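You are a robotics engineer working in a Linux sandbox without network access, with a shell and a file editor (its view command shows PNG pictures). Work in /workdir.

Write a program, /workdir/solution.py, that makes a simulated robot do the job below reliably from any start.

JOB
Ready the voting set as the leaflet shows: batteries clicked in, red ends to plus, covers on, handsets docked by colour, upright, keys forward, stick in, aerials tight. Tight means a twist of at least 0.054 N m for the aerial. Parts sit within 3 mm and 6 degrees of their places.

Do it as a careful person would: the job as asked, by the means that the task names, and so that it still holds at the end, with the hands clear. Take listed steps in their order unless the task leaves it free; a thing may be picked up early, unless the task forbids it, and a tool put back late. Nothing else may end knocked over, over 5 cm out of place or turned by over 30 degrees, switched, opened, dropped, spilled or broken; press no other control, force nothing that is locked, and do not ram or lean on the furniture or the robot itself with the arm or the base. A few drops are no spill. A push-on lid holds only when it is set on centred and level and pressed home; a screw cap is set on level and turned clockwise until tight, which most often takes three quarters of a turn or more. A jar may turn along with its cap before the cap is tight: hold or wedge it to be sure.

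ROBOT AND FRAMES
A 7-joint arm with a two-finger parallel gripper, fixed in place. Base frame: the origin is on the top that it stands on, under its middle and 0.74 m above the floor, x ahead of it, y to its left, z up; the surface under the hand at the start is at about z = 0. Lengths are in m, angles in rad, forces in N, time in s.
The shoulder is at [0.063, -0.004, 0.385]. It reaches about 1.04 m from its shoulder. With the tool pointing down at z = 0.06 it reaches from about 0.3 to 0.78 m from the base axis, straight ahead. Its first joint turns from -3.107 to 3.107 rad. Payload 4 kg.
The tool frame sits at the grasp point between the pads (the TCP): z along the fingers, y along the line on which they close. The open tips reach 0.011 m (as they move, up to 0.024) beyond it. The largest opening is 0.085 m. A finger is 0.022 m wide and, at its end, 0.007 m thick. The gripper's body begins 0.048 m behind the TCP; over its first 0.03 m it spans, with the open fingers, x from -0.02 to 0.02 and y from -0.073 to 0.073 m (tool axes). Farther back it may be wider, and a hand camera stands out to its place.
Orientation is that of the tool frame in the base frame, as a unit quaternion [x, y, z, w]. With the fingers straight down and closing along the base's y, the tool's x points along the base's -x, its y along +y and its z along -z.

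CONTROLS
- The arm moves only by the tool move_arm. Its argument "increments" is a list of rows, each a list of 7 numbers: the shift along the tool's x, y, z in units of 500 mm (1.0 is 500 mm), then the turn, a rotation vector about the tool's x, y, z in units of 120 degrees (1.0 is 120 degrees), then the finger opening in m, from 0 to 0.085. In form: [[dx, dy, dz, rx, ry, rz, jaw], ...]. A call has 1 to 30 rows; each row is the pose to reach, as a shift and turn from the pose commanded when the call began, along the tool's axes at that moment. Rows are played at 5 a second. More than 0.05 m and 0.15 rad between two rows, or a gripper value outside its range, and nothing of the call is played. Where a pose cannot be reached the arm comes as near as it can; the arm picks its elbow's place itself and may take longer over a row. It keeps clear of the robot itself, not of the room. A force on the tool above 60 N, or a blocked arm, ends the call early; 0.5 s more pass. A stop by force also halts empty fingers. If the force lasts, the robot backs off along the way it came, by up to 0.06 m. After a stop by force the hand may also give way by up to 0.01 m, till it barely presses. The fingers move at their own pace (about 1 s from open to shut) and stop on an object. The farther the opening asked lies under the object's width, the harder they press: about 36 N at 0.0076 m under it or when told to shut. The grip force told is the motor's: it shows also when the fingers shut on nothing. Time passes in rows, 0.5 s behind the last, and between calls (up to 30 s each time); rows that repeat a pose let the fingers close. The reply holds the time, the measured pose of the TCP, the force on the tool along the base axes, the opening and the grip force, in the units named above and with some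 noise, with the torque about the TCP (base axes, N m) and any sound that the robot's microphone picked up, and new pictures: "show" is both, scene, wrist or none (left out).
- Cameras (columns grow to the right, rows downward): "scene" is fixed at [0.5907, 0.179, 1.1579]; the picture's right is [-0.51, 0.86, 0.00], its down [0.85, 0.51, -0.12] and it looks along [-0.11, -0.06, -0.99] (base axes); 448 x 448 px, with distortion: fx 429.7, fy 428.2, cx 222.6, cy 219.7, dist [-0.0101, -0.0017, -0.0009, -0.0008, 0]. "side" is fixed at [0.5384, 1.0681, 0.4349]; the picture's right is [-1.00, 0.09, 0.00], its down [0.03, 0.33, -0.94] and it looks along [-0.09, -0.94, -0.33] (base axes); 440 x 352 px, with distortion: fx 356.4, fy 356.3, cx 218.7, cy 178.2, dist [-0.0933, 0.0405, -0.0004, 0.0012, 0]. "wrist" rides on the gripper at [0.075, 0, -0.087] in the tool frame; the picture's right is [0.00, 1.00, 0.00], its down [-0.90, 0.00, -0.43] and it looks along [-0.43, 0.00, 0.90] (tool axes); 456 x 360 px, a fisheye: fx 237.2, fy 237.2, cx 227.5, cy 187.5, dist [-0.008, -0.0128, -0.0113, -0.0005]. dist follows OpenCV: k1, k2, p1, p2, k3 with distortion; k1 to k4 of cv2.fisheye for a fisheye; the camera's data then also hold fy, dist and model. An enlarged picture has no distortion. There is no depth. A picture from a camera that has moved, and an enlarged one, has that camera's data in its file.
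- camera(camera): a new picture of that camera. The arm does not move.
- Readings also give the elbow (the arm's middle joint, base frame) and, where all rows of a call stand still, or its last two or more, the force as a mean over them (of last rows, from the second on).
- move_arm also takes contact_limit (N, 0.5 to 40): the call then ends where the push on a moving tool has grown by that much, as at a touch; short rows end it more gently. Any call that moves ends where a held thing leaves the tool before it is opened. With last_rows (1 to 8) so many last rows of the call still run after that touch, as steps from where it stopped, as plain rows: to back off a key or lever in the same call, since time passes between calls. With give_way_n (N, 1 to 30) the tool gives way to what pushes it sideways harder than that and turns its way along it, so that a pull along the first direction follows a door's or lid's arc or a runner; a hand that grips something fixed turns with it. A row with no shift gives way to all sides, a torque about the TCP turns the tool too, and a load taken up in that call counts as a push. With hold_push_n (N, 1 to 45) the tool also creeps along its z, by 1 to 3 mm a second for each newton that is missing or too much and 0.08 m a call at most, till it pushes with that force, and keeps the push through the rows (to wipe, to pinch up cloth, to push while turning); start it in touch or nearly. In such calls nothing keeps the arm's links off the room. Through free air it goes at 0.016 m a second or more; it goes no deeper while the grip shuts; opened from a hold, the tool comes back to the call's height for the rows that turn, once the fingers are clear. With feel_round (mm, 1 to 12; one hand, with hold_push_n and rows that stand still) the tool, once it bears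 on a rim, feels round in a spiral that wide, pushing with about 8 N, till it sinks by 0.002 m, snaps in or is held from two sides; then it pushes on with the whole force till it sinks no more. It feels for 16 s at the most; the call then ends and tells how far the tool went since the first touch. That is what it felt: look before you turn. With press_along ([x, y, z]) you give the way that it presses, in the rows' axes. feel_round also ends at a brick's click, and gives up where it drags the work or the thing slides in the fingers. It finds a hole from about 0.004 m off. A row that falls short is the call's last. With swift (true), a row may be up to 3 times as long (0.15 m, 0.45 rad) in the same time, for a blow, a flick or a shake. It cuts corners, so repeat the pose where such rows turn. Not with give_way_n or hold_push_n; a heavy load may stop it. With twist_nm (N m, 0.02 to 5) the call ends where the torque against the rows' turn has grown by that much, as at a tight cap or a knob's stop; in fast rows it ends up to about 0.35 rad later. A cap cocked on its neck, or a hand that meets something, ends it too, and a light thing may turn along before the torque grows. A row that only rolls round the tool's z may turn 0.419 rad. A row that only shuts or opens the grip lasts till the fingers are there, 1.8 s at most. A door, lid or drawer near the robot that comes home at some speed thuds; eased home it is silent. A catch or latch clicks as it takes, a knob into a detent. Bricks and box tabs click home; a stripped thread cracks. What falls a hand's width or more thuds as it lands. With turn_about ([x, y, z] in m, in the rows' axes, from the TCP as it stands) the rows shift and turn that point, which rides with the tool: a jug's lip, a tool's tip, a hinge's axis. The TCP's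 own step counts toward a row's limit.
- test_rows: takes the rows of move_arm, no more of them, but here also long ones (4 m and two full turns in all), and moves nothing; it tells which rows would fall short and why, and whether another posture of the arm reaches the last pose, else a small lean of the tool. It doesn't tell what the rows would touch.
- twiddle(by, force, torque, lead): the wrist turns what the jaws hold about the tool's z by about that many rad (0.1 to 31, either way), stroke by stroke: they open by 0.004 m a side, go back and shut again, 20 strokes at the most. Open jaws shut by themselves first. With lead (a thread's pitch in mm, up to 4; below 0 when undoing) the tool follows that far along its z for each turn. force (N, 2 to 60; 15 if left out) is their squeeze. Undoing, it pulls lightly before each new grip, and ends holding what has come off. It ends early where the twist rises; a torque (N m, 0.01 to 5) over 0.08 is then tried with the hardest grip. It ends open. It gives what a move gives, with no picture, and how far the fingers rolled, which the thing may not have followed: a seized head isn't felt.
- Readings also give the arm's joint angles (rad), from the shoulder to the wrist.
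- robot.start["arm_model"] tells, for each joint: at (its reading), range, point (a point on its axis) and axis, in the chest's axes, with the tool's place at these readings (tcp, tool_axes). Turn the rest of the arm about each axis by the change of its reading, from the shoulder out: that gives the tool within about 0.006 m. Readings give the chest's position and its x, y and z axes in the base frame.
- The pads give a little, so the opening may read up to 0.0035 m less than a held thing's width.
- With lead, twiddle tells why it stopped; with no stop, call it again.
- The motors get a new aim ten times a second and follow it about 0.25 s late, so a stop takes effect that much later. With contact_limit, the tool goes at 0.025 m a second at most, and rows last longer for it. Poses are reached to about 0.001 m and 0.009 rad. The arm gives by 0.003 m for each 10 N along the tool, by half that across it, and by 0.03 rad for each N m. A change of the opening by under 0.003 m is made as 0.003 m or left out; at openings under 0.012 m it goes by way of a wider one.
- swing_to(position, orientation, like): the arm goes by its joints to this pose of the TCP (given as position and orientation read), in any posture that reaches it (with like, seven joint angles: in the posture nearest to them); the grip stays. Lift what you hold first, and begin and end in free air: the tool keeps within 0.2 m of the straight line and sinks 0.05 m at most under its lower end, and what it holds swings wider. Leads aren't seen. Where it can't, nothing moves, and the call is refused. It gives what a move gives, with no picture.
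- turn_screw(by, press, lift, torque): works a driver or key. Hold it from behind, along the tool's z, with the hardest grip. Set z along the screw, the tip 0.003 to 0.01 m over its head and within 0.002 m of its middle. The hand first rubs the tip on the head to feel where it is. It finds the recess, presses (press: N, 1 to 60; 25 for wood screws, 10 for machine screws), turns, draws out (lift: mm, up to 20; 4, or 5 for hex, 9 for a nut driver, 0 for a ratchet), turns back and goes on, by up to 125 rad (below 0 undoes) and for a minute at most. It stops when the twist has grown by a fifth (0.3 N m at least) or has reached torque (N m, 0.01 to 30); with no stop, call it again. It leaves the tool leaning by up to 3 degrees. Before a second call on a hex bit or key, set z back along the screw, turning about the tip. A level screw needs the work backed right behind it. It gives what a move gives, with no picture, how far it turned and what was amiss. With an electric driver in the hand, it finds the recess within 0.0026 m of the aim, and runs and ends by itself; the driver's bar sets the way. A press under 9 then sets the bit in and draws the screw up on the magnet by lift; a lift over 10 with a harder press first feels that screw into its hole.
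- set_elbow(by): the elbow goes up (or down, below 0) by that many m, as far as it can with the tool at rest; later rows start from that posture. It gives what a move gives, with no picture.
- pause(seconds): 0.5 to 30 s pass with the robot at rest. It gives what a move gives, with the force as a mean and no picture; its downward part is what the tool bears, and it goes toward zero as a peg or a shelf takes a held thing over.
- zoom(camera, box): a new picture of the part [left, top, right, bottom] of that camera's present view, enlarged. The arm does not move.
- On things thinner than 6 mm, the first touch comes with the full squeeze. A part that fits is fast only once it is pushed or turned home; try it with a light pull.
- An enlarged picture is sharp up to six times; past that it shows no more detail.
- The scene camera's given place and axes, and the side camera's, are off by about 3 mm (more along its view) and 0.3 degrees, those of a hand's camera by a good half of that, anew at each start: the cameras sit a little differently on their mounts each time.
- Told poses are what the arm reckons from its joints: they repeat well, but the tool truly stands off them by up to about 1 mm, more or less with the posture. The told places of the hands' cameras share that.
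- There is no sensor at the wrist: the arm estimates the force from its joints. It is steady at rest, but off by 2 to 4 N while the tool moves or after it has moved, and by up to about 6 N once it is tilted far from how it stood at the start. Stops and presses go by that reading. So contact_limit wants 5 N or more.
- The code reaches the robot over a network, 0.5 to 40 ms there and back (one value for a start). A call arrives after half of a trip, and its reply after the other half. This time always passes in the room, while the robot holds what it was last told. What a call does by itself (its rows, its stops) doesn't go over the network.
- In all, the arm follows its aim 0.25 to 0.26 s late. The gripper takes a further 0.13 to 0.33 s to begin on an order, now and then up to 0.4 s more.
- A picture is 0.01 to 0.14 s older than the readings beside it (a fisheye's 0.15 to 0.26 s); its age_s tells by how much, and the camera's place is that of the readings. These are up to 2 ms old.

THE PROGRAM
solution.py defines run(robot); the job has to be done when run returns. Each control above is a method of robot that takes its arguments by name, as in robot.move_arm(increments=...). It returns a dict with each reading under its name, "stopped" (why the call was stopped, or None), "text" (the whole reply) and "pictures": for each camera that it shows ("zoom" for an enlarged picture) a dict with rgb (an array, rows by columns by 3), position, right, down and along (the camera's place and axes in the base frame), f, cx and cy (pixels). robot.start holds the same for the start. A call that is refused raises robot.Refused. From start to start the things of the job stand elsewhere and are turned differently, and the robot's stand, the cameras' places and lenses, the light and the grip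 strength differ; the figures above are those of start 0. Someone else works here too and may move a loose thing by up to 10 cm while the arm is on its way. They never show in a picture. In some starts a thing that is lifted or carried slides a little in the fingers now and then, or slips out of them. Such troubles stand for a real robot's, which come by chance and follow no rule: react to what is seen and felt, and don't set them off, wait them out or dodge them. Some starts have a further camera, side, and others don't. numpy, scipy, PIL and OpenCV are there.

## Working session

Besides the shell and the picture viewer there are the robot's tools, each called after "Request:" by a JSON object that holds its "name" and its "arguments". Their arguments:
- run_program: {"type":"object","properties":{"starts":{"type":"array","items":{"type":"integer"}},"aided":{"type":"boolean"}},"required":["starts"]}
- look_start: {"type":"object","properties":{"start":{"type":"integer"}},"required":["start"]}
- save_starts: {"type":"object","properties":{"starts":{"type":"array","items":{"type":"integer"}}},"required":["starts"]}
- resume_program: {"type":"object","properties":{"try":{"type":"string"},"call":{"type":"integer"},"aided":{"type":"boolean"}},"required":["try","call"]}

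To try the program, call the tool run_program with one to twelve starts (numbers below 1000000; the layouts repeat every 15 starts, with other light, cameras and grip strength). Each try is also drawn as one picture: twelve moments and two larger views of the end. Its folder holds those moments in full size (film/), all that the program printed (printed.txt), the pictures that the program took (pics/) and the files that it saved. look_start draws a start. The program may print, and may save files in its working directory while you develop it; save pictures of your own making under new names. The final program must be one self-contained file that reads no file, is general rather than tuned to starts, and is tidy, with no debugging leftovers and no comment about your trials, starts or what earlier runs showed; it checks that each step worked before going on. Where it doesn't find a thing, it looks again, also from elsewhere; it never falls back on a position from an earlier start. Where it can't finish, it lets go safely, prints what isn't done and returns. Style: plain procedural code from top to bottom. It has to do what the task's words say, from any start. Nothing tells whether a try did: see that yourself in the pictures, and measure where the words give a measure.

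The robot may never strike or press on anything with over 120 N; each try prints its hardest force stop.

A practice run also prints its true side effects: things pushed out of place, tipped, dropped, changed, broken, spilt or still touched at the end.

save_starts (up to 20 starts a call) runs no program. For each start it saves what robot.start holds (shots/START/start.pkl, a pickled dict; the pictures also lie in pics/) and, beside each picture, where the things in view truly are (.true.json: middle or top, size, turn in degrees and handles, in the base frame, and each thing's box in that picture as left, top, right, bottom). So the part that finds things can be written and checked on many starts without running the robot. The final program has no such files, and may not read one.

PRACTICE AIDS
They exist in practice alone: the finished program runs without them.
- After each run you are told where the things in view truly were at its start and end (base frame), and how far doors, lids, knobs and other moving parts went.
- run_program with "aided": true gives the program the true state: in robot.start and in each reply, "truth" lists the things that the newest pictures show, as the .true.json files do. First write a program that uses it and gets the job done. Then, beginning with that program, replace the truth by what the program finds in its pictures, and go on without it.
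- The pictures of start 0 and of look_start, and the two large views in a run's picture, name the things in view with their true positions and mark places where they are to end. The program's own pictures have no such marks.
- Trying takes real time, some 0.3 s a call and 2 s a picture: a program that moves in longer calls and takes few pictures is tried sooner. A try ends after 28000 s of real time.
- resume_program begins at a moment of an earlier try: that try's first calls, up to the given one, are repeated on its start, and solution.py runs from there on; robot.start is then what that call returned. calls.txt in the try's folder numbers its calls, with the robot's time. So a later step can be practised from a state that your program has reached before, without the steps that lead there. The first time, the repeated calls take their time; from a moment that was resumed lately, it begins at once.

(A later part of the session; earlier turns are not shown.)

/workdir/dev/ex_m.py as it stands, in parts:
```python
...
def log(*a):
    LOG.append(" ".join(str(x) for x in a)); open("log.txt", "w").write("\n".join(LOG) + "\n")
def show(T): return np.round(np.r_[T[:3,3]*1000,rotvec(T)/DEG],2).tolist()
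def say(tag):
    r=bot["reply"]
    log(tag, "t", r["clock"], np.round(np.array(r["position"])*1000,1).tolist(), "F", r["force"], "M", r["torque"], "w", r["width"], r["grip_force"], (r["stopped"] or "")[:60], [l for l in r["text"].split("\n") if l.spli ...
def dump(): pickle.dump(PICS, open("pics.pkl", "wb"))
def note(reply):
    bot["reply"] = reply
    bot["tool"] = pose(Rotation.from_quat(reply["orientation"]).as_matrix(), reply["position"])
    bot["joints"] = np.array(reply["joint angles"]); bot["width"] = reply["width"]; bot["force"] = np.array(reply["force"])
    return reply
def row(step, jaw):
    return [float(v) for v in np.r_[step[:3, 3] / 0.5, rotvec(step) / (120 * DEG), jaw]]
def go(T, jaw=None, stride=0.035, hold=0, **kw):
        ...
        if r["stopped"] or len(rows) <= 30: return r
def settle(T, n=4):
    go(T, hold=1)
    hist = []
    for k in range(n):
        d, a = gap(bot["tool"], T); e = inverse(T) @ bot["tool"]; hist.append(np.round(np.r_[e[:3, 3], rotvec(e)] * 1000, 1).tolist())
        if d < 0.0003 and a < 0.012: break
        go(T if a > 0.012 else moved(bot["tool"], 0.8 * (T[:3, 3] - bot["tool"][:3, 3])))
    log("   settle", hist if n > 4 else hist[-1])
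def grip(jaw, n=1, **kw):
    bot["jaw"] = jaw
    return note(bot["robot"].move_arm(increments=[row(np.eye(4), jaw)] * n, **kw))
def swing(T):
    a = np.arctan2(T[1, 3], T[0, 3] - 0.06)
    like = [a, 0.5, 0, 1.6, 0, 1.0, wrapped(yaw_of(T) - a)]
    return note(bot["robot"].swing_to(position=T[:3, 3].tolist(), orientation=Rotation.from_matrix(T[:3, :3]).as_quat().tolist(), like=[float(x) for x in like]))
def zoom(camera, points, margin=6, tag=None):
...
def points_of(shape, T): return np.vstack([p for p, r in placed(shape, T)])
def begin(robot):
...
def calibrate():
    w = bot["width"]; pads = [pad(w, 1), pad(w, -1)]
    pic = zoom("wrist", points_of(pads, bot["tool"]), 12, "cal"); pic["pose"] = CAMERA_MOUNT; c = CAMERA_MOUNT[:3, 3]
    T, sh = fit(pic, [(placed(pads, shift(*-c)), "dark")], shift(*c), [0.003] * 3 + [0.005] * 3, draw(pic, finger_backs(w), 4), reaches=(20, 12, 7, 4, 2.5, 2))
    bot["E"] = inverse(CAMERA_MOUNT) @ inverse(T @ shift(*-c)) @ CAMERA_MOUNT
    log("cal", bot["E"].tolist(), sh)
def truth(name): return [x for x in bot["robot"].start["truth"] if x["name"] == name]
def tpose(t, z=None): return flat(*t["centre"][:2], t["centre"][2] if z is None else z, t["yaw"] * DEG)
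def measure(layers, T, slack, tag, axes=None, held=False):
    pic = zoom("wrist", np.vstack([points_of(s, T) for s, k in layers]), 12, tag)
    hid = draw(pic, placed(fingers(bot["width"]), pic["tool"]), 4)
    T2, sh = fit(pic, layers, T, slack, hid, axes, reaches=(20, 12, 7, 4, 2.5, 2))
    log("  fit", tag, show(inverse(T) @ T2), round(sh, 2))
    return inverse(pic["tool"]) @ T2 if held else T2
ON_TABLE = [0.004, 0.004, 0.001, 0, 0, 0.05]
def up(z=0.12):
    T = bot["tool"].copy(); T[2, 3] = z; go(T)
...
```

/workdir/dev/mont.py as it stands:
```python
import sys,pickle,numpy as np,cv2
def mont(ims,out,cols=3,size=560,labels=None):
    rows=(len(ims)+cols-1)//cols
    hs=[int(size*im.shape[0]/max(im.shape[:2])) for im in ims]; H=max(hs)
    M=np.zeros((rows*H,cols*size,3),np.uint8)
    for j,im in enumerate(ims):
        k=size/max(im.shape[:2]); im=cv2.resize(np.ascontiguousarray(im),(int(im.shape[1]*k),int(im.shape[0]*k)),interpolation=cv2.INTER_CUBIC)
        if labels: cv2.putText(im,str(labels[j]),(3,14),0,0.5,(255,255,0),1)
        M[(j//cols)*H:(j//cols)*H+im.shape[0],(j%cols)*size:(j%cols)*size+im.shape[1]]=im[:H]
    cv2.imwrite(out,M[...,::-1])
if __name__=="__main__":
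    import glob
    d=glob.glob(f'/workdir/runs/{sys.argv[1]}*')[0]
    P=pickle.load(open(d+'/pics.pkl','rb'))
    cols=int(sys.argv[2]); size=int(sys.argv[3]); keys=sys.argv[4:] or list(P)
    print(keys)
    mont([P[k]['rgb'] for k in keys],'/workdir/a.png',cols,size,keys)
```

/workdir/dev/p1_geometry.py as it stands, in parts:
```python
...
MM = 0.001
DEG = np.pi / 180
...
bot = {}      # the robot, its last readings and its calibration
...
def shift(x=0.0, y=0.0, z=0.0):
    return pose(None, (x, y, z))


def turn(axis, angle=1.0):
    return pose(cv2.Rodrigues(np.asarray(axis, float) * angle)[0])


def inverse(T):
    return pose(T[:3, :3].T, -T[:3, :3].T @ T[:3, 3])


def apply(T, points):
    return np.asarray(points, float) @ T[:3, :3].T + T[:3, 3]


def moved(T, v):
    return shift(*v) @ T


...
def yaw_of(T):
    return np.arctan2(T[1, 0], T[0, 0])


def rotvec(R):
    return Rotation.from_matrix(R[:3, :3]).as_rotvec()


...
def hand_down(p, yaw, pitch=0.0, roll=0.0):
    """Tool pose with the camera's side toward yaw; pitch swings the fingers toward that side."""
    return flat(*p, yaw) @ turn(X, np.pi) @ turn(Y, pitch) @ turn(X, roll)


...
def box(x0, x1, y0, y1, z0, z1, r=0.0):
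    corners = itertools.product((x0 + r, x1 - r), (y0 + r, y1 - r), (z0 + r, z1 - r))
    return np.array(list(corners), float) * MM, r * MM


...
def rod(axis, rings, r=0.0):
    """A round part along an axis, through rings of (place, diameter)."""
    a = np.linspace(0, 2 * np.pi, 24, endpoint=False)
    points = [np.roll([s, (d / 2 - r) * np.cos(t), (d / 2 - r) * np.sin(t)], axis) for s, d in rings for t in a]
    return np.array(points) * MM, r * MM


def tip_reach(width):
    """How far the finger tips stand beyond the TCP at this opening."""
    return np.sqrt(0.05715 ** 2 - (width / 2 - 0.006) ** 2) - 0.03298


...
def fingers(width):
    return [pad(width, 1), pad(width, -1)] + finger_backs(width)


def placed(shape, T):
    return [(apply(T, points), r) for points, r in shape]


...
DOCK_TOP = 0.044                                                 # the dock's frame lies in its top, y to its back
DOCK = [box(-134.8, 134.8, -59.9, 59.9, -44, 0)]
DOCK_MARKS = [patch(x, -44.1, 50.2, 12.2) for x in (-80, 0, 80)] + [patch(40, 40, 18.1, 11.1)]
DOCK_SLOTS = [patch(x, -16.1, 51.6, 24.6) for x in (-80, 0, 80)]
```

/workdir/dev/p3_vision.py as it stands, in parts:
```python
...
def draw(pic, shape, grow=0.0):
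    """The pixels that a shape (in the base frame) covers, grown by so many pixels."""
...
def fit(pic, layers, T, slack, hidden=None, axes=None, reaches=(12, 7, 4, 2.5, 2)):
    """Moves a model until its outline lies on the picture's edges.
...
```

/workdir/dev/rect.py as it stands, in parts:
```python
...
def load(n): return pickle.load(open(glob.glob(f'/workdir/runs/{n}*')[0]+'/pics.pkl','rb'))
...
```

```bash
cd /workdir/dev; python3 -c "
import pickle,glob,json
for d in sorted(glob.glob('../runs/*/pics.pkl')):
    print(d, list(pickle.load(open(d,'rb'))))
for t in json.load(open('../shots/8/pics/000_scene.true.json'))['things']: print(t)
s=pickle.load(open('../shots/8/start.pkl','rb')); print(s['arm_model']); print({k:v for k,v in s.items() if k not in ('pictures','arm_model','text')})
"; ls ../shots/8/pics
```

```text
../runs/004_start8/pics.pkl ['hs_a_full', 'hs_a', 'hs_b_full', 'hs_b', 'grip_side', 'hs_c_full', 'hs_c', 'grip_side2', 'cv_a_full', 'cv_a', 'dock_a_full', 'dock_a', 'dock_b_full', 'dock_b', 'stick_a_full', 'stick_a']
../runs/005_start2/pics.pkl ['f0.085', 'f0.05', 'side0.05', 'f0.014', 'f0.0', 'side0.0', 'front0.0', 'front0.05', 'front0.085', 'dock0', 'dock1', 'dock2', 'dock3', 'hs0', 'hs1', 'hs2', 'cv0', 'cv1', 'bt0', 'bt1', 'truth']
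../runs/005_start8/pics.pkl ['f0.085', 'f0.05', 'side0.05', 'f0.014', 'f0.0', 'side0.0', 'front0.0', 'front0.05', 'front0.085', 'dock0', 'dock1', 'dock2', 'dock3', 'hs0', 'hs1', 'hs2', 'cv0', 'cv1', 'bt0', 'bt1', 'truth']
../runs/005_start9/pics.pkl ['f0.085', 'f0.05', 'side0.05', 'f0.014', 'f0.0', 'side0.0', 'front0.0', 'front0.05', 'front0.085', 'dock0', 'dock1', 'dock2', 'dock3', 'hs0', 'hs1', 'hs2', 'cv0', 'cv1', 'bt0', 'bt1', 'truth']
../runs/006_start8/pics.pkl ['cal', 'H0', 'B0', 'held0', 'above0', 'down0', 'released0', 'side0', 'pressed0', 'H1', 'B1', 'held1', 'above1', 'down1', 'released1', 'side1', 'pressed1']
../runs/007_start8/pics.pkl ['cal', 'H', 'C', 'held', 'under', 'above', 'down', 'released', 'side', 'pressed', 'side2']
../runs/008_start8/pics.pkl ['cal', 'H', 'side0', 'held']
{'name': 'voting dock', 'centre': [0.532, -0.01, 0.027], 'size': [0.27, 0.12, 0.053], 'yaw': -136.0, 'tilt': 0, 'foot_top_z': [0.0, 0.053], 'box': [169, 128, 289, 199]}
{'name': 'blue voting handset', 'centre': [0.324, 0.155, 0.012], 'size': [0.124, 0.05, 0.023], 'yaw': -116.0, 'tilt': 0, 'foot_top_z': [0.0, 0.023], 'box': [197, 259, 253, 289]}
{'name': 'green voting handset', 'centre': [0.2, 0.052, 0.012], 'size': [0.124, 0.05, 0.023], 'yaw': -125.0, 'tilt': 0, 'foot_top_z': [0.0, 0.023], 'box': [265, 279, 320, 302]}
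{'name': 'orange voting handset', 'centre': [0.452, 0.229, 0.012], 'size': [0.124, 0.05, 0.023], 'yaw': -25.0, 'tilt': 0, 'foot_top_z': [0.0, 0.023], 'box': [153, 221, 183, 276]}
{'name': 'battery', 'centre': [0.586, 0.42, 0.007], 'size': [0.05, 0.014, 0.014], 'yaw': 54.0, 'tilt': 0, 'foot_top_z': [0.0, 0.014], 'box': [58, 246, 81, 252]}
{'name': 'battery', 'centre': [0.644, 0.258, 0.007], 'size': [0.05, 0.014, 0.014], 'yaw': 21.0, 'tilt': 0, 'foot_top_z': [0.0, 0.014], 'box': [103, 184, 123, 200]}
{'name': 'blue battery cover', 'centre': [0.826, 0.295, 0.006], 'size': [0.066, 0.05, 0.011], 'yaw': 168.0, 'tilt': 0, 'foot_top_z': [0.0, 0.011], 'box': [46, 127, 75, 158]}
{'name': 'battery', 'centre': [0.492, 0.409, 0.007], 'size': [0.05, 0.014, 0.014], 'yaw': 36.0, 'tilt': 0, 'foot_top_z': [0.0, 0.014], 'box': [83, 273, 105, 285]}
{'name': 'battery', 'centre': [0.54, 0.369, 0.007], 'size': [0.05, 0.014, 0.014], 'yaw': 82.0, 'tilt': 0, 'foot_top_z': [0.0, 0.014], 'box': [87, 245, 108, 260]}
{'name': 'green battery cover', 'centre': [0.599, 0.189, 0.006], 'size': [0.066, 0.05, 0.011], 'yaw': -137.0, 'tilt': 0, 'foot_top_z': [0.0, 0.011], 'box': [132, 177, 163, 203]}
{'name': 'battery', 'centre': [0.481, 0.32, 0.007], 'size': [0.05, 0.014, 0.014], 'yaw': -30.0, 'tilt': 0, 'foot_top_z': [0.0, 0.014], 'box': [125, 250, 133, 271]}
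{'name': 'battery', 'centre': [0.717, 0.296, 0.007], 'size': [0.05, 0.014, 0.014], 'yaw': 56.0, 'tilt': 0, 'foot_top_z': [0.0, 0.014], 'box': [73, 174, 95, 180]}
{'name': 'orange battery cover', 'centre': [0.711, 0.134, 0.006], 'size': [0.066, 0.05, 0.011], 'yaw': -86.0, 'tilt': 0, 'foot_top_z': [0.0, 0.011], 'box': [123, 127, 158, 158]}
{'name': 'aerial', 'centre': [0.343, -0.21, 0.05], 'size': [0.014, 0.014, 0.091], 'yaw': -155.0, 'tilt': 0, 'foot_top_z': [0.004, 0.095], 'box': [340, 167, 352, 181]}
{'name': 'aerial', 'centre': [0.253, -0.253, 0.05], 'size': [0.014, 0.014, 0.091], 'yaw': -155.0, 'tilt': 0, 'foot_top_z': [0.004, 0.095], 'box': [377, 188, 392, 201]}
{'name': 'receiver stick', 'centre': [0.298, -0.232, 0.035], 'size': [0.019, 0.01, 0.046], 'yaw': -155.0, 'tilt': 0, 'foot_top_z': [0.012, 0.058], 'box': [357, 181, 370, 191]}
{'at': [-0.30718, 0.48328, 0.42935, 1.39853, -0.20071, 1.30359, -2.39651], 'range': [[-3.05433, 3.05433], [-2.19911, 2.19911], [-3.05433, 3.05433], [0.03491, 2.53073], [-3.05433, 3.05433], [-2.04204, 2.04204], [-3.05433, 3.05433]], 'point': [[0.06, 0.0, -0.1283], [0.0584, -0.0051, 0.0], [0.1496, -0.0408, 0.1863], [0.2468, -0.0655, 0.3714], [0.3984, -0.1972, 0.315], [0.4735, -0.2664, 0.287], [0.4734, -0.2664, 0.1196]], 'axis': [[0.0, 0.0, 1.0], [0.3023, 0.9532, 0.0], [-0.4429, 0.1405, -0.8855], [0.6263, 0.7552, -0.1934], [-0.708, 0.6548, 0.2645], [0.6787, 0.7344, -0.0013], [0.0011, 0.0007, 1.0]], 'slides': [False, False, False, False, False, False, False], 'tcp': [0.4733, -0.2665, -0.0225], 'tool_axes': [[-1.0, 0.001, 0.0011], [0.001, 1.0, -0.0007], [-0.0011, -0.0007, -1.0]]}
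{'stopped': None, 'clock': 0.0, 'position': [0.4735, -0.2665, 0.3623], 'orientation': [0.0, 1.0, 0.0, -0.001], 'force': [0.0, 0.0, 0.0], 'torque': [0.0, 0.0, 0.0], 'width': 0.0851, 'grip_force': 0.1, 'joint angles': [-0.307, 0.483, 0.429, 1.398, -0.201, 1.304, -2.396], 'elbow': [0.247, -0.0649, 0.756], 'chest position': [-0.0001, -0.0001, 0.3847], 'chest axes': [[1.0, 0.0004, 0.0], [-0.0004, 1.0, 0.0], [0.0, 0.0, 1.0]]}
000_scene.json
000_scene.png
000_scene.true.json
000_side.json
000_side.png
000_side.true.json
000_wrist.json
000_wrist.png
000_wrist.true.json
```

```bash
cd /workdir/dev; python3 mont.py 004 2 600 stick_a_full stick_a dock_a dock_b
```

```text
['stick_a_full', 'stick_a', 'dock_a', 'dock_b']
```

View /workdir/a.png

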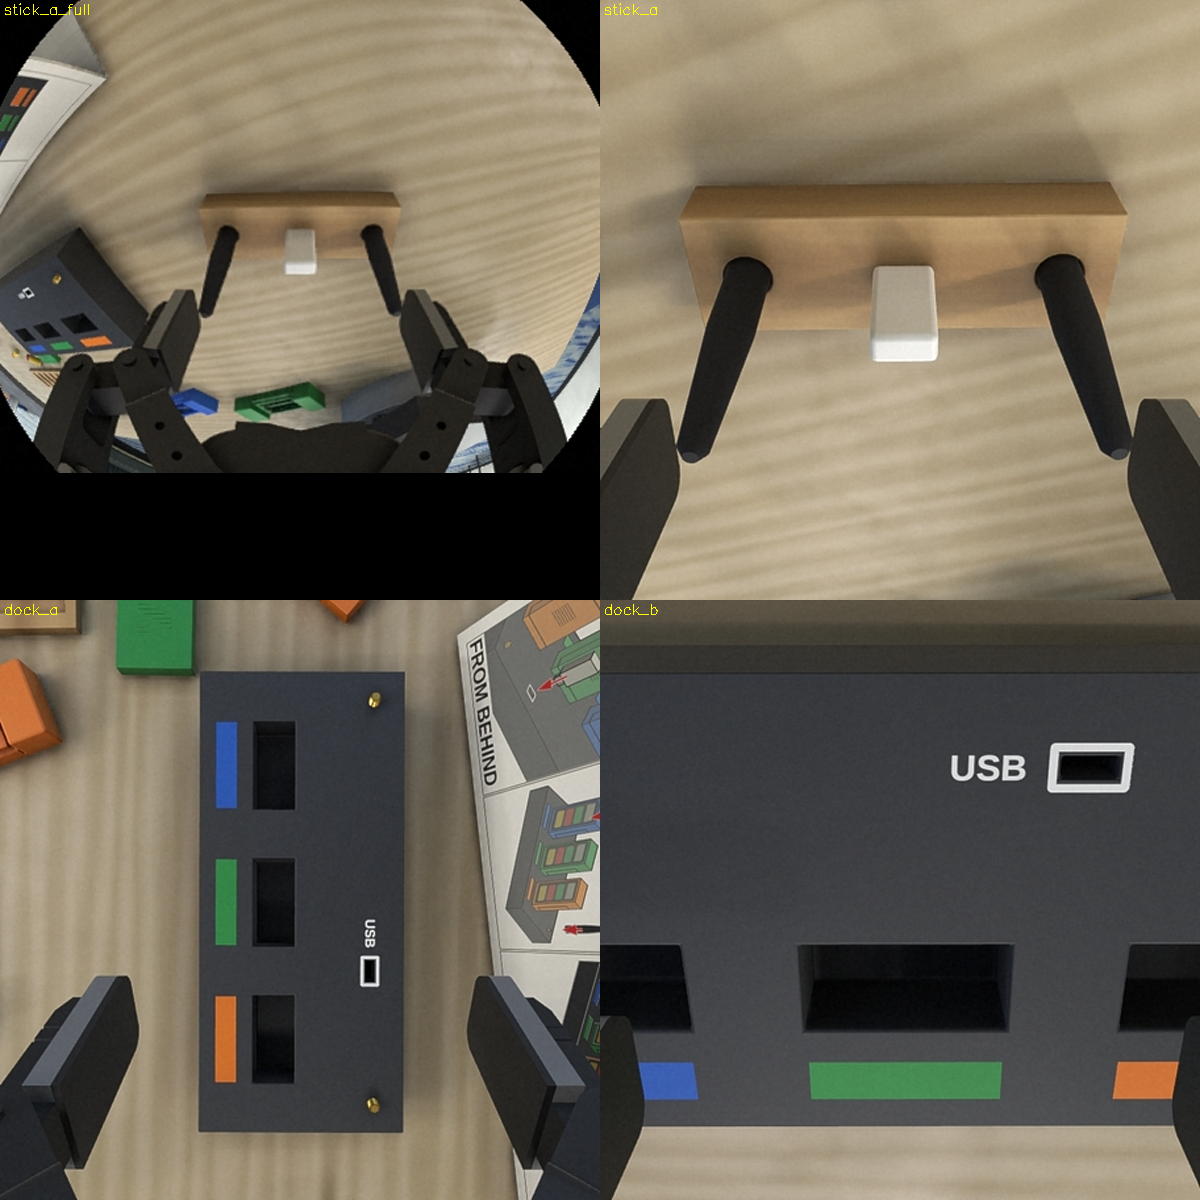

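```bash
cd /workdir/dev; python3 - <<'E'
s=open('ex_m.py').read()
a=s.index('def settle'); b=s.index('def grip')
s=s[:a]+'''def settle(T, n=4):
    go(T, hold=1)
    hist = []
    for k in range(n):
        e = inverse(bot["tool"]) @ T; hist.append(np.round(np.r_[e[:3, 3], rotvec(e)] * 1000, 1).tolist())
        a = np.round(rotvec(e) / (0.5 * DEG) * 0.8) * 0.5 * DEG; d = np.round(e[:3, 3] / MM * 0.9) * MM
        if not a.any() and not d.any(): break
        note(bot["robot"].move_arm(increments=[row(shift(*d) @ turn(a), bot["jaw"])] * 2))
    log("   settle", hist if n > 4 else hist[-1])
'''+s[b:]
open('ex_m.py','w').write(s)
E
cat > ex7.py <<'E'
DOCKL = [(DOCK, "dark"), (DOCK_MARKS, "bright"), (DOCK_SLOTS, "dark")]
STICK = [box(-9.5, 9.5, -5, 5, -11, 23, 1.2)]
AERIAL = [rod(2, [(-45.5, 13), (-22, 13), (45, 6)])]
def trial():
    up(0.3); swing(hand_down([0.35, -0.4, 0.2], -0.8)); grip(0.085, 3); calibrate()
    S = tpose(truth("receiver stick")[0]); D = tpose(truth("voting dock")[0], DOCK_TOP)
    yaw = yaw_of(S) + np.pi / 2
    for k, (dy, pitch) in enumerate([(0, -25), (0.9, -20), (0, 0)]):
        go(hand_down(S[:3, 3] + [0, 0, 0.02], yaw + dy, pitch * DEG) @ shift(0, 0, -0.12), hold=2)
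        zoom("wrist", points_of([box(-70, 70, -20, 20, -35, 62)], S), 5, f"holder{k}")
    S = measure([(STICK, "white")], S, ON_TABLE, "S")
    G = hand_down(S[:3, 3] + [0, 0, 0.023 - 0.018 + tip_reach(0.019)], yaw_of(S) + np.pi / 2)
    grip(0.03, 2); go(moved(G, (0, 0, 0.03))); settle(G, 5); say("at"); grip(0.01); grip(0.01, 2); say("gripped"); held = inverse(bot["tool"]) @ S
    for k in range(5): go(moved(bot["tool"], (0, 0, 0.004))); say(" lift")
    up(0.17); grip(0.01, 2); say("lifted")
    held = measure([(STICK, "white")], bot["tool"] @ held, [0.0005, 0.002, 0.002, 0.1, 0.01, 0.01], "held", bot["tool"] @ held, True)
    zoom("side", points_of(STICK, bot["tool"] @ held), 20, "sside")
    seat = D @ shift(0.04, 0.04, 0.023)
    goal = seat @ inverse(held)
    if goal[:3, 0] @ D[:3, 1] < 0: goal = seat @ turn(Z, np.pi) @ inverse(held)
    flip = inverse(seat) @ goal @ held
    swing(moved(goal, (0, 0, 0.09))); log(bot["joints"]); go(moved(goal, (0, 0, 0.03)), hold=2)
    pic = zoom("wrist", points_of([box(-20, 125, -55, 55, 0, 0)], D), 5, "dock")
    hid = draw(pic, placed(fingers(bot["width"]) + placed(STICK, held), pic["tool"]), 5)
    D2, sh = fit(pic, DOCKL, D, ON_TABLE, hid); log("dock", show(inverse(D) @ D2), sh); D = D2
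    goal = D @ shift(0.04, 0.04, 0.023) @ flip @ inverse(held); settle(moved(goal, (0, 0, 0.003)), 5); say("above")
    zoom("wrist", apply(D, [[0.04, 0.04, 0], [0.04, 0.04, 0.04]]), 15, "above")
    for k in range(24):
        r = go(moved(bot["tool"], (0, 0, -0.001))); say(" step")
        if r["stopped"] or r["force"][2] > 30: break
    zoom("wrist", apply(D, [[0.04, 0.04, 0], [0.04, 0.04, 0.04]]), 15, "in")
    grip(0.03); say("open"); up(0.12); grip(0.03, 2)
    zoom("wrist", apply(D, [[0.04, 0.04, 0], [0.04, 0.04, 0.04]]), 15, "in2"); up(0.2)
    A = tpose(truth("aerial")[0])
    G = hand_down(A[:3, 3] + [0, 0, 0.0455 - 0.028 + tip_reach(0.01)], yaw)
    swing(moved(G, (0, 0, 0.08))); go(moved(G, (0, 0, 0.04)), hold=2)
    A = measure([(AERIAL, "dark")], A, [0.002, 0.002, 0.001, 0.02, 0.02, 0], "A")
    G = hand_down(A[:3, 3] + [0, 0, 0.0455 - 0.028 + tip_reach(0.01)], yaw)
    settle(G, 5); say("at"); grip(0.0); grip(0.0, 2); say("gripped"); held = inverse(bot["tool"]) @ A
    for k in range(5): go(moved(bot["tool"], (0, 0, 0.004))); say(" lift")
    up(0.2); grip(0.0, 2); say("lifted")
    held = measure([(AERIAL, "dark")], bot["tool"] @ held, [0.002, 0.002, 0.001, 0.05, 0.05, 0], "aheld", bot["tool"], True); log(show(held))
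    zoom("side", points_of(AERIAL, bot["tool"] @ held), 20, "aside")
    foot = apply(held, [0, 0, -0.0455]); log("foot", foot)
    goal = hand_down(apply(D, [0.115, 0.042, 0.009]), yaw_of(D) + np.pi / 2) @ shift(*-foot)
    swing(moved(goal, (0, 0, 0.06))); log(bot["joints"]); go(moved(goal, (0, 0, 0.02)), hold=2)
    pic = zoom("wrist", points_of([box(20, 135, -55, 55, 0, 0)], D), 5, "dock2")
    hid = draw(pic, placed(fingers(bot["width"]) + placed(AERIAL, held), pic["tool"]), 5)
    D2, sh = fit(pic, DOCKL, D, ON_TABLE, hid); log("dock", show(inverse(D) @ D2), sh); D = D2
    goal = hand_down(apply(D, [0.115, 0.042, 0.009]), yaw_of(D) + np.pi / 2) @ shift(*-foot)
    settle(moved(goal, (0, 0, 0.003)), 5); say("above")
    P = apply(D, [[0.115, 0.042, 0], [0.115, 0.042, 0.03]])
    zoom("wrist", P, 10, "aabove")
    for k in range(14):
        r = go(moved(bot["tool"], (0, 0, -0.001))); say(" step")
        if r["stopped"] or r["force"][2] > 6: break
    zoom("wrist", P, 10, "adown")
    for k in range(4):
        r = note(bot["robot"].twiddle(by=6.3, force=20, torque=0.075, lead=1.0)); say("twiddle"); log(r["text"][-400:])
        bot["jaw"] = r["width"]
        zoom("wrist", P, 10, f"tw{k}")
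        if r["stopped"]: break
    up(0.2)
E
cat p1_geometry.py p2_arm.py p3_vision.py ex_m.py ex7.py > ../solution.py
```

```text
(no output)
```

Request:
{"name": "run_program", "arguments": {"starts": [8], "aided": true}}

```text
start 8: the program crashed; ended at 0 s after 0 calls; force stops 0; side effects: none; picture: runs/010_start8/film.png
truly, at the start (base frame, m): voting dock middle [0.532, -0.01, 0.027], turned -136.0 degrees; blue voting handset middle [0.324, 0.155, 0.012], turned -116.0 degrees; green voting handset middle [0.2, 0.052, 0.012], turned -125.0 degrees; orange voting handset middle [0.452, 0.229, 0.012], turned -25.0 degrees; battery middle [0.586, 0.42, 0.007], turned 54.0 degrees; battery middle [0.644, 0.258, 0.007], turned 21.0 degrees; blue battery cover middle [0.826, 0.295, 0.006], turned 168.0 degrees; battery middle [0.492, 0.409, 0.007], turned 36.0 degrees; battery middle [0.54, 0.369, 0.007], turned 82.0 degrees; green battery cover middle [0.599, 0.189, 0.006], turned -137.0 degrees; battery middle [0.481, 0.32, 0.007], turned -30.0 degrees; battery middle [0.717, 0.296, 0.007], turned 56.0 degrees; orange battery cover middle [0.711, 0.134, 0.006], turned -86.0 degrees; aerial middle [0.343, -0.21, 0.05], turned -155.0 degrees; aerial middle [0.253, -0.253, 0.05], turned -155.0 degrees; receiver stick middle [0.298, -0.232, 0.035], turned -155.0 degrees
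truly, at the end (base frame, m): voting dock middle [0.532, -0.01, 0.027], turned -136.0 degrees; blue voting handset middle [0.324, 0.155, 0.012], turned -116.0 degrees; green voting handset middle [0.2, 0.052, 0.012], turned -125.0 degrees; orange voting handset middle [0.452, 0.229, 0.012], turned -25.0 degrees; battery middle [0.586, 0.42, 0.007], turned 54.0 degrees; battery middle [0.644, 0.258, 0.007], turned 21.0 degrees; blue battery cover middle [0.826, 0.295, 0.006], turned 168.0 degrees; battery middle [0.492, 0.409, 0.007], turned 36.0 degrees; battery middle [0.54, 0.369, 0.007], turned 82.0 degrees; green battery cover middle [0.599, 0.189, 0.006], turned -137.0 degrees; battery middle [0.481, 0.32, 0.007], turned -30.0 degrees; battery middle [0.717, 0.296, 0.007], turned 56.0 degrees; orange battery cover middle [0.711, 0.134, 0.006], turned -86.0 degrees; aerial middle [0.343, -0.21, 0.05], turned -155.0 degrees; aerial middle [0.253, -0.253, 0.05], turned -155.0 degrees; receiver stick middle [0.298, -0.232, 0.035], turned -155.0 degrees
Traceback (most recent call last):
KeyError: 'run'
```

```bash
cd /workdir/dev; cat >> ex_m.py <<'E'
def run(robot):
    begin(robot)
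    try: trial()
    finally: dump()
E
cat p1_geometry.py p2_arm.py p3_vision.py ex_m.py ex7.py > ../solution.py; python3 -c "import runpy; print(runpy.run_path('../solution.py')['run'])"
```

```text
<function run at 0x7fedd4c382c0>
```

Request:
{"name": "run_program", "arguments": {"starts": [8], "aided": true}}

```text
start 8: the program ran to its end; ended at 202 s after 100 calls; force stops 0; side effects: none; picture: runs/011_start8/film.png
truly, at the start (base frame, m): voting dock middle [0.532, -0.01, 0.027], turned -136.0 degrees; blue voting handset middle [0.324, 0.155, 0.012], turned -116.0 degrees; green voting handset middle [0.2, 0.052, 0.012], turned -125.0 degrees; orange voting handset middle [0.452, 0.229, 0.012], turned -25.0 degrees; battery middle [0.586, 0.42, 0.007], turned 54.0 degrees; battery middle [0.644, 0.258, 0.007], turned 21.0 degrees; blue battery cover middle [0.826, 0.295, 0.006], turned 168.0 degrees; battery middle [0.492, 0.409, 0.007], turned 36.0 degrees; battery middle [0.54, 0.369, 0.007], turned 82.0 degrees; green battery cover middle [0.599, 0.189, 0.006], turned -137.0 degrees; battery middle [0.481, 0.32, 0.007], turned -30.0 degrees; battery middle [0.717, 0.296, 0.007], turned 56.0 degrees; orange battery cover middle [0.711, 0.134, 0.006], turned -86.0 degrees; aerial middle [0.343, -0.21, 0.05], turned -155.0 degrees; aerial middle [0.253, -0.253, 0.05], turned -155.0 degrees; receiver stick middle [0.298, -0.232, 0.035], turned -155.0 degrees
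truly, at the end (base frame, m): voting dock middle [0.532, -0.01, 0.027], turned -136.0 degrees; blue voting handset middle [0.324, 0.155, 0.012], turned -116.0 degrees; green voting handset middle [0.2, 0.052, 0.012], turned -125.0 degrees; orange voting handset middle [0.452, 0.229, 0.012], turned -25.0 degrees; battery middle [0.586, 0.42, 0.007], turned 54.0 degrees; battery middle [0.644, 0.258, 0.007], turned 21.0 degrees; blue battery cover middle [0.826, 0.295, 0.006], turned 168.0 degrees; battery middle [0.492, 0.409, 0.007], turned 36.0 degrees; battery middle [0.54, 0.369, 0.007], turned 82.0 degrees; green battery cover middle [0.599, 0.189, 0.006], turned -137.0 degrees; battery middle [0.481, 0.32, 0.007], turned -30.0 degrees; battery middle [0.717, 0.296, 0.007], turned 56.0 degrees; orange battery cover middle [0.711, 0.134, 0.006], turned -86.0 degrees; aerial middle [0.477, -0.121, 0.091], turned -132.0 degrees; aerial middle [0.252, -0.254, 0.05], turned -155.0 degrees; receiver stick middle [0.532, -0.067, 0.064], turned -136.0 degrees
```

```bash
cd /workdir/dev; cut -c1-330 ../runs/011_start8/log.txt; python3 mont.py 011 5 380
```

```text
cal [[0.9999997336166099, 0.0007237730403290694, -9.444202189113425e-05, -0.00028828342851253363], [-0.0007237660384353389, 0.9999997353320123, 7.415272623474906e-05, 0.0005266879009084291], [9.449566663944738e-05, -7.408435255387398e-05, 0.9999999927910387, -0.002279461928730478], [0.0, 0.0, 0.0, 1.0]] 0.9847328244274809
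  fit S [0.33, -0.56, -0.01, 0.0, 0.0, 0.3] 0.92
   settle [[0.1, 0.6, 0.2, 1.7, -1.1, -4.0], [-0.2, 0.0, 0.1, 1.7, -1.1, -4.0]]
at t 22.4 [297.6, -231.8, 64.1] F [-0.2, -0.7, -0.5] M [0.14, -0.08, -0.17] w 0.0297 0.0  
gripped t 24.9 [297.2, -231.5, 64.1] F [-0.5, -0.7, -0.2] M [0.14, -0.1, -0.23] w 0.0187 36.7  
 lift t 25.6 [296.8, -231.3, 68.4] F [-0.5, -0.3, -1.1] M [0.12, -0.11, -0.22] w 0.0187 36.5  
 lift t 26.3 [296.6, -231.7, 72.1] F [-0.8, -1.0, -0.6] M [0.24, -0.23, -0.26] w 0.0187 36.1  
 lift t 27.1 [296.5, -232.2, 76.4] F [-0.3, -0.3, -0.9] M [0.21, -0.26, -0.33] w 0.0187 36.5  
 lift t 27.8 [296.4, -232.0, 80.8] F [0.2, -1.1, -0.8] M [0.24, -0.16, -0.28] w 0.0187 36.4  
 lift t 28.5 [296.4, -231.9, 84.0] F [-1.1, -1.5, -1.6] M [0.21, -0.2, -0.38] w 0.0187 36.0  
lifted t 30.7 [296.9, -232.3, 170.1] F [-0.1, -0.2, -3.1] M [0.1, -0.23, -0.08] w 0.0187 36.8  
  fit held [0.32, -0.7, -1.67, 1.98, 0.04, 0.07] 0.87
[-0.072  0.663  0.129  1.682 -0.131  0.831 -0.539]
dock [0.58, -0.61, -0.3, 0.0, -0.0, 0.03] 0.9954954954954955
   settle [[0.3, -0.1, -0.1, 4.4, -0.8, 6.2], [0.3, -0.3, -0.1, 4.3, -0.8, -2.7]]
above t 36.3 [530.8, -67.4, 100.4] F [0.0, -0.2, 1.1] M [0.05, -0.27, -0.03] w 0.0187 36.2  
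 step t 37.1 [531.0, -67.1, 99.3] F [-0.3, 0.3, 0.9] M [0.06, -0.35, -0.11] w 0.0187 35.7  
 step t 37.8 [531.2, -66.9, 98.3] F [-0.6, 0.8, 0.7] M [-0.12, -0.37, -0.1] w 0.0187 36.1  
 step t 38.5 [531.0, -67.3, 97.3] F [-0.6, 0.6, 0.6] M [-0.1, -0.33, -0.16] w 0.0187 36.5  
 step t 39.2 [531.0, -67.3, 97.4] F [-0.6, 0.5, 0.7] M [-0.1, -0.33, -0.15] w 0.0187 36.3  
 step t 40.0 [531.4, -67.4, 97.2] F [-1.2, 0.4, 3.4] M [-0.08, -0.32, -0.13] w 0.0187 36.0  
 step t 40.7 [531.4, -67.4, 97.2] F [-1.8, 0.4, 5.5] M [-0.06, -0.31, -0.12] w 0.0187 36.3  
 step t 41.4 [531.4, -67.4, 97.2] F [-2.5, 0.4, 7.5] M [-0.05, -0.27, -0.12] w 0.0187 36.3  
 step t 42.1 [531.4, -67.4, 97.2] F [-3.0, 0.5, 9.5] M [-0.04, -0.24, -0.14] w 0.0187 36.1  
 step t 42.9 [531.5, -67.5, 97.2] F [-3.6, 0.6, 11.5] M [-0.01, -0.23, -0.14] w 0.0187 36.5  
 step t 43.6 [531.5, -67.5, 97.2] F [-4.2, 0.6, 13.6] M [-0.02, -0.2, -0.11] w 0.0187 37.0  
 step t 44.3 [531.5, -67.1, 96.9] F [-4.7, 0.6, 15.6] M [0.01, -0.17, -0.12] w 0.0187 35.9  
 step t 45.0 [531.5, -67.1, 96.8] F [-5.3, 0.7, 17.6] M [0.0, -0.13, -0.11] w 0.0187 36.0  
 step t 45.8 [531.5, -67.2, 96.8] F [-5.9, 0.8, 19.6] M [0.01, -0.13, -0.11] w 0.0187 36.3  
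 step t 46.5 [531.6, -67.2, 96.8] F [-6.4, 0.8, 21.6] M [0.04, -0.08, -0.1] w 0.0187 36.0  
 step t 47.2 [531.5, -67.2, 96.8] F [-6.2, 0.3, 23.2] M [0.02, -0.1, -0.1] w 0.0187 36.0  
 step t 47.9 [531.6, -67.2, 96.8] F [-6.7, 0.1, 25.0] M [0.04, -0.09, -0.1] w 0.0187 36.1  
 step t 48.7 [532.2, -67.9, 96.6] F [-6.5, -0.3, 26.1] M [0.03, -0.07, -0.11] w 0.0187 36.2  
 step t 49.4 [532.9, -69.0, 96.2] F [-5.5, -1.1, 27.2] M [-0.03, -0.13, -0.09] w 0.0187 37.0  
 step t 50.1 [533.4, -69.5, 95.9] F [-4.8, -1.5, 27.2] M [-0.03, -0.14, -0.09] w 0.0187 36.1  
 step t 50.8 [534.1, -69.5, 90.4] F [-2.0, -2.2, 18.8] M [-0.17, -0.29, 0.0] w 0.0187 36.1  
 step t 51.6 [534.1, -69.6, 90.4] F [-2.5, -2.1, 20.8] M [-0.14, -0.25, 0.0] w 0.0187 36.3  
 step t 52.3 [534.1, -69.6, 90.4] F [-3.1, -2.1, 22.9] M [-0.14, -0.23, 0.01] w 0.0187 36.5  
 step t 53.0 [534.1, -69.6, 90.4] F [-3.5, -2.0, 24.8] M [-0.12, -0.19, 0.01] w 0.0187 36.2  
 step t 53.7 [534.2, -69.6, 90.4] F [-4.1, -1.9, 26.8] M [-0.11, -0.17, 0.02] w 0.0187 36.0  
open t 55.9 [534.0, -69.5, 90.9] F [-0.8, 0.2, -0.3] M [-0.05, -0.35, -0.05] w 0.0297 0.1  
  fit A [0.08, -1.82, -0.24, -3.5, 0.68, 0.02] 0.32
   settle [[-0.5, 0.5, -0.5, 1.7, -1.1, 0.1]]
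at t 64.2 [342.8, -208.6, 90.9] F [-0.2, 0.0, -0.6] M [-0.14, -0.21, -0.17] w 0.0297 0.0  
gripped t 66.4 [342.8, -208.6, 91.0] F [-0.2, 0.0, -0.5] M [-0.14, -0.23, -0.18] w 0.0112 43.8  
 lift t 67.1 [342.3, -208.6, 95.7] F [-0.1, -0.1, -1.5] M [0.0, -0.23, -0.22] w 0.0112 43.8  
 lift t 67.9 [343.0, -208.8, 99.2] F [-0.1, 0.4, -1.6] M [-0.16, -0.32, -0.16] w 0.0112 43.4  
 lift t 68.6 [342.5, -208.7, 104.0] F [0.3, 0.7, -1.9] M [-0.19, -0.19, -0.24] w 0.0112 44.1  
 lift t 69.3 [342.5, -208.7, 107.1] F [-0.6, 0.0, -2.5] M [-0.05, -0.31, -0.22] w 0.0112 43.5  
 lift t 70.0 [342.4, -208.4, 111.4] F [-0.5, 0.0, -1.4] M [-0.2, -0.37, -0.29] w 0.0112 43.4  
lifted t 72.2 [342.5, -208.6, 199.8] F [0.4, 0.8, -0.5] M [-0.29, 0.01, -0.02] w 0.0112 43.7  
  fit aheld [0.68, 1.91, -0.0, 3.33, -1.7, -0.16] 0.26
[1.8, 1.16, 41.48, 126.79, 126.67, -1.03]
foot [0.00173644 0.00195801 0.08697314]
[-0.443  0.576 -0.236  1.84   0.18   0.749 -0.691]
dock [-0.25, 0.71, 0.67, -0.0, -0.0, -0.2] 0.7682119205298014
   settle [[-0.3, 0.7, 0.3, 2.9, -3.4, 0.2], [-0.3, -0.2, 0.4, 2.9, -3.4, 0.2]]
above t 77.5 [478.2, -118.0, 143.7] F [0.7, -0.5, 0.2] M [0.12, 0.0, -0.09] w 0.0112 43.6  
 step t 78.3 [478.2, -118.1, 142.4] F [0.9, -0.5, -0.4] M [0.14, -0.03, -0.14] w 0.0112 44.2  
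 step t 79.0 [478.2, -118.2, 141.3] F [0.9, -0.7, -0.7] M [0.15, -0.01, -0.15] w 0.0112 43.6  
 step t 79.7 [478.0, -118.3, 140.0] F [1.2, -0.3, -0.4] M [0.05, 0.0, -0.23] w 0.0112 44.0  
 step t 80.4 [478.3, -118.3, 139.7] F [0.9, -0.5, 1.4] M [0.06, -0.03, -0.24] w 0.0112 43.9  
 step t 81.2 [478.4, -118.3, 139.7] F [0.8, -0.4, 2.7] M [0.06, -0.01, -0.23] w 0.0112 43.6  
 step t 81.9 [478.5, -118.3, 139.7] F [0.4, -0.3, 4.8] M [0.07, 0.03, -0.24] w 0.0112 44.0  
 step t 82.6 [478.5, -118.6, 139.7] F [0.4, 0.5, 6.8] M [0.13, 0.0, -0.25] w 0.0112 43.9  
twiddle t 104.9 [476.2, -120.8, 135.9] F [0.0, -1.0, -0.9] M [-0.03, -0.11, -0.09] w 0.0176 0.0  ['fingers rolled: 6.283', 'strokes: 3']
359]
orientation: [0.392, 0.92, -0.003, 0.002]
force: [0.0, -1.0, -0.9]
mean force: [-0.14, -1.13, -1.66]
torque: [-0.03, -0.11, -0.09]
width: 0.0176
grip_force: 0.0
joint angles: [0.281, 0.838, 0.869, 1.922, -0.883, 0.815, -2.866]
elbow: [0.3661, 0.08, 0.663]
chest position: [-0.0001, -0.0001, 0.3847]
chest axes: [[1.0, 0.0, 0.0], [0.0, 1.0, 0.0], [0.0, 0.0, 1.0]]
fingers rolled: 6.283
strokes: 3
twiddle t 136.9 [476.0, -120.7, 134.8] F [-2.0, -0.1, -1.1] M [-0.16, -0.38, -0.21] w 0.0176 0.1  ['fingers rolled: 6.283', 'strokes: 3']
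48]
orientation: [0.394, 0.919, -0.004, 0.001]
force: [-2.0, -0.1, -1.1]
mean force: [-1.97, -0.12, -1.12]
torque: [-0.16, -0.38, -0.21]
width: 0.0176
grip_force: 0.1
joint angles: [0.319, 0.876, 0.942, 1.92, -0.941, 0.866, -2.822]
elbow: [0.372, 0.0951, 0.65]
chest position: [-0.0001, -0.0001, 0.3847]
chest axes: [[1.0, 0.0, 0.0], [0.0, 1.0, 0.0], [0.0, 0.0, 1.0]]
fingers rolled: 6.283
strokes: 3
twiddle t 168.9 [476.2, -120.8, 134.3] F [0.7, -1.1, 0.5] M [0.02, 0.02, -0.23] w 0.0172 0.1  ['fingers rolled: 6.283', 'strokes: 3']
1343]
orientation: [0.396, 0.918, -0.006, -0.001]
force: [0.7, -1.1, 0.5]
mean force: [0.71, -1.07, 0.56]
torque: [0.02, 0.02, -0.23]
width: 0.0172
grip_force: 0.1
joint angles: [0.337, 0.894, 0.972, 1.916, -0.956, 0.887, -2.817]
elbow: [0.3748, 0.102, 0.6441]
chest position: [-0.0001, -0.0001, 0.3847]
chest axes: [[1.0, 0.0, 0.0], [0.0, 1.0, 0.0], [0.0, 0.0, 1.0]]
fingers rolled: 6.283
strokes: 3
twiddle t 200.6 [476.7, -121.1, 133.4] F [-0.7, -0.6, -0.6] M [0.02, -0.42, -0.12] w 0.0172 0.0  ['fingers rolled: 6.283', 'strokes: 3']
orientation: [0.397, 0.918, -0.005, -0.001]
force: [-0.7, -0.6, -0.6]
mean force: [-0.69, -0.63, -0.64]
torque: [0.02, -0.42, -0.12]
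width: 0.0172
grip_force: 0.0
joint angles: [0.339, 0.901, 0.983, 1.915, -0.967, 0.899, -2.812]
elbow: [0.3771, 0.1031, 0.6421]
chest position: [-0.0001, -0.0001, 0.3847]
chest axes: [[1.0, 0.0, 0.0], [0.0, 1.0, 0.0], [0.0, 0.0, 1.0]]
fingers rolled: 6.283
strokes: 3
['cal', 'holder0', 'holder1', 'holder2', 'S', 'held', 'sside', 'dock', 'above', 'in', 'in2', 'A', 'aheld', 'aside', 'dock2', 'aabove', 'adown', 'tw0', 'tw1', 'tw2', 'tw3']
```

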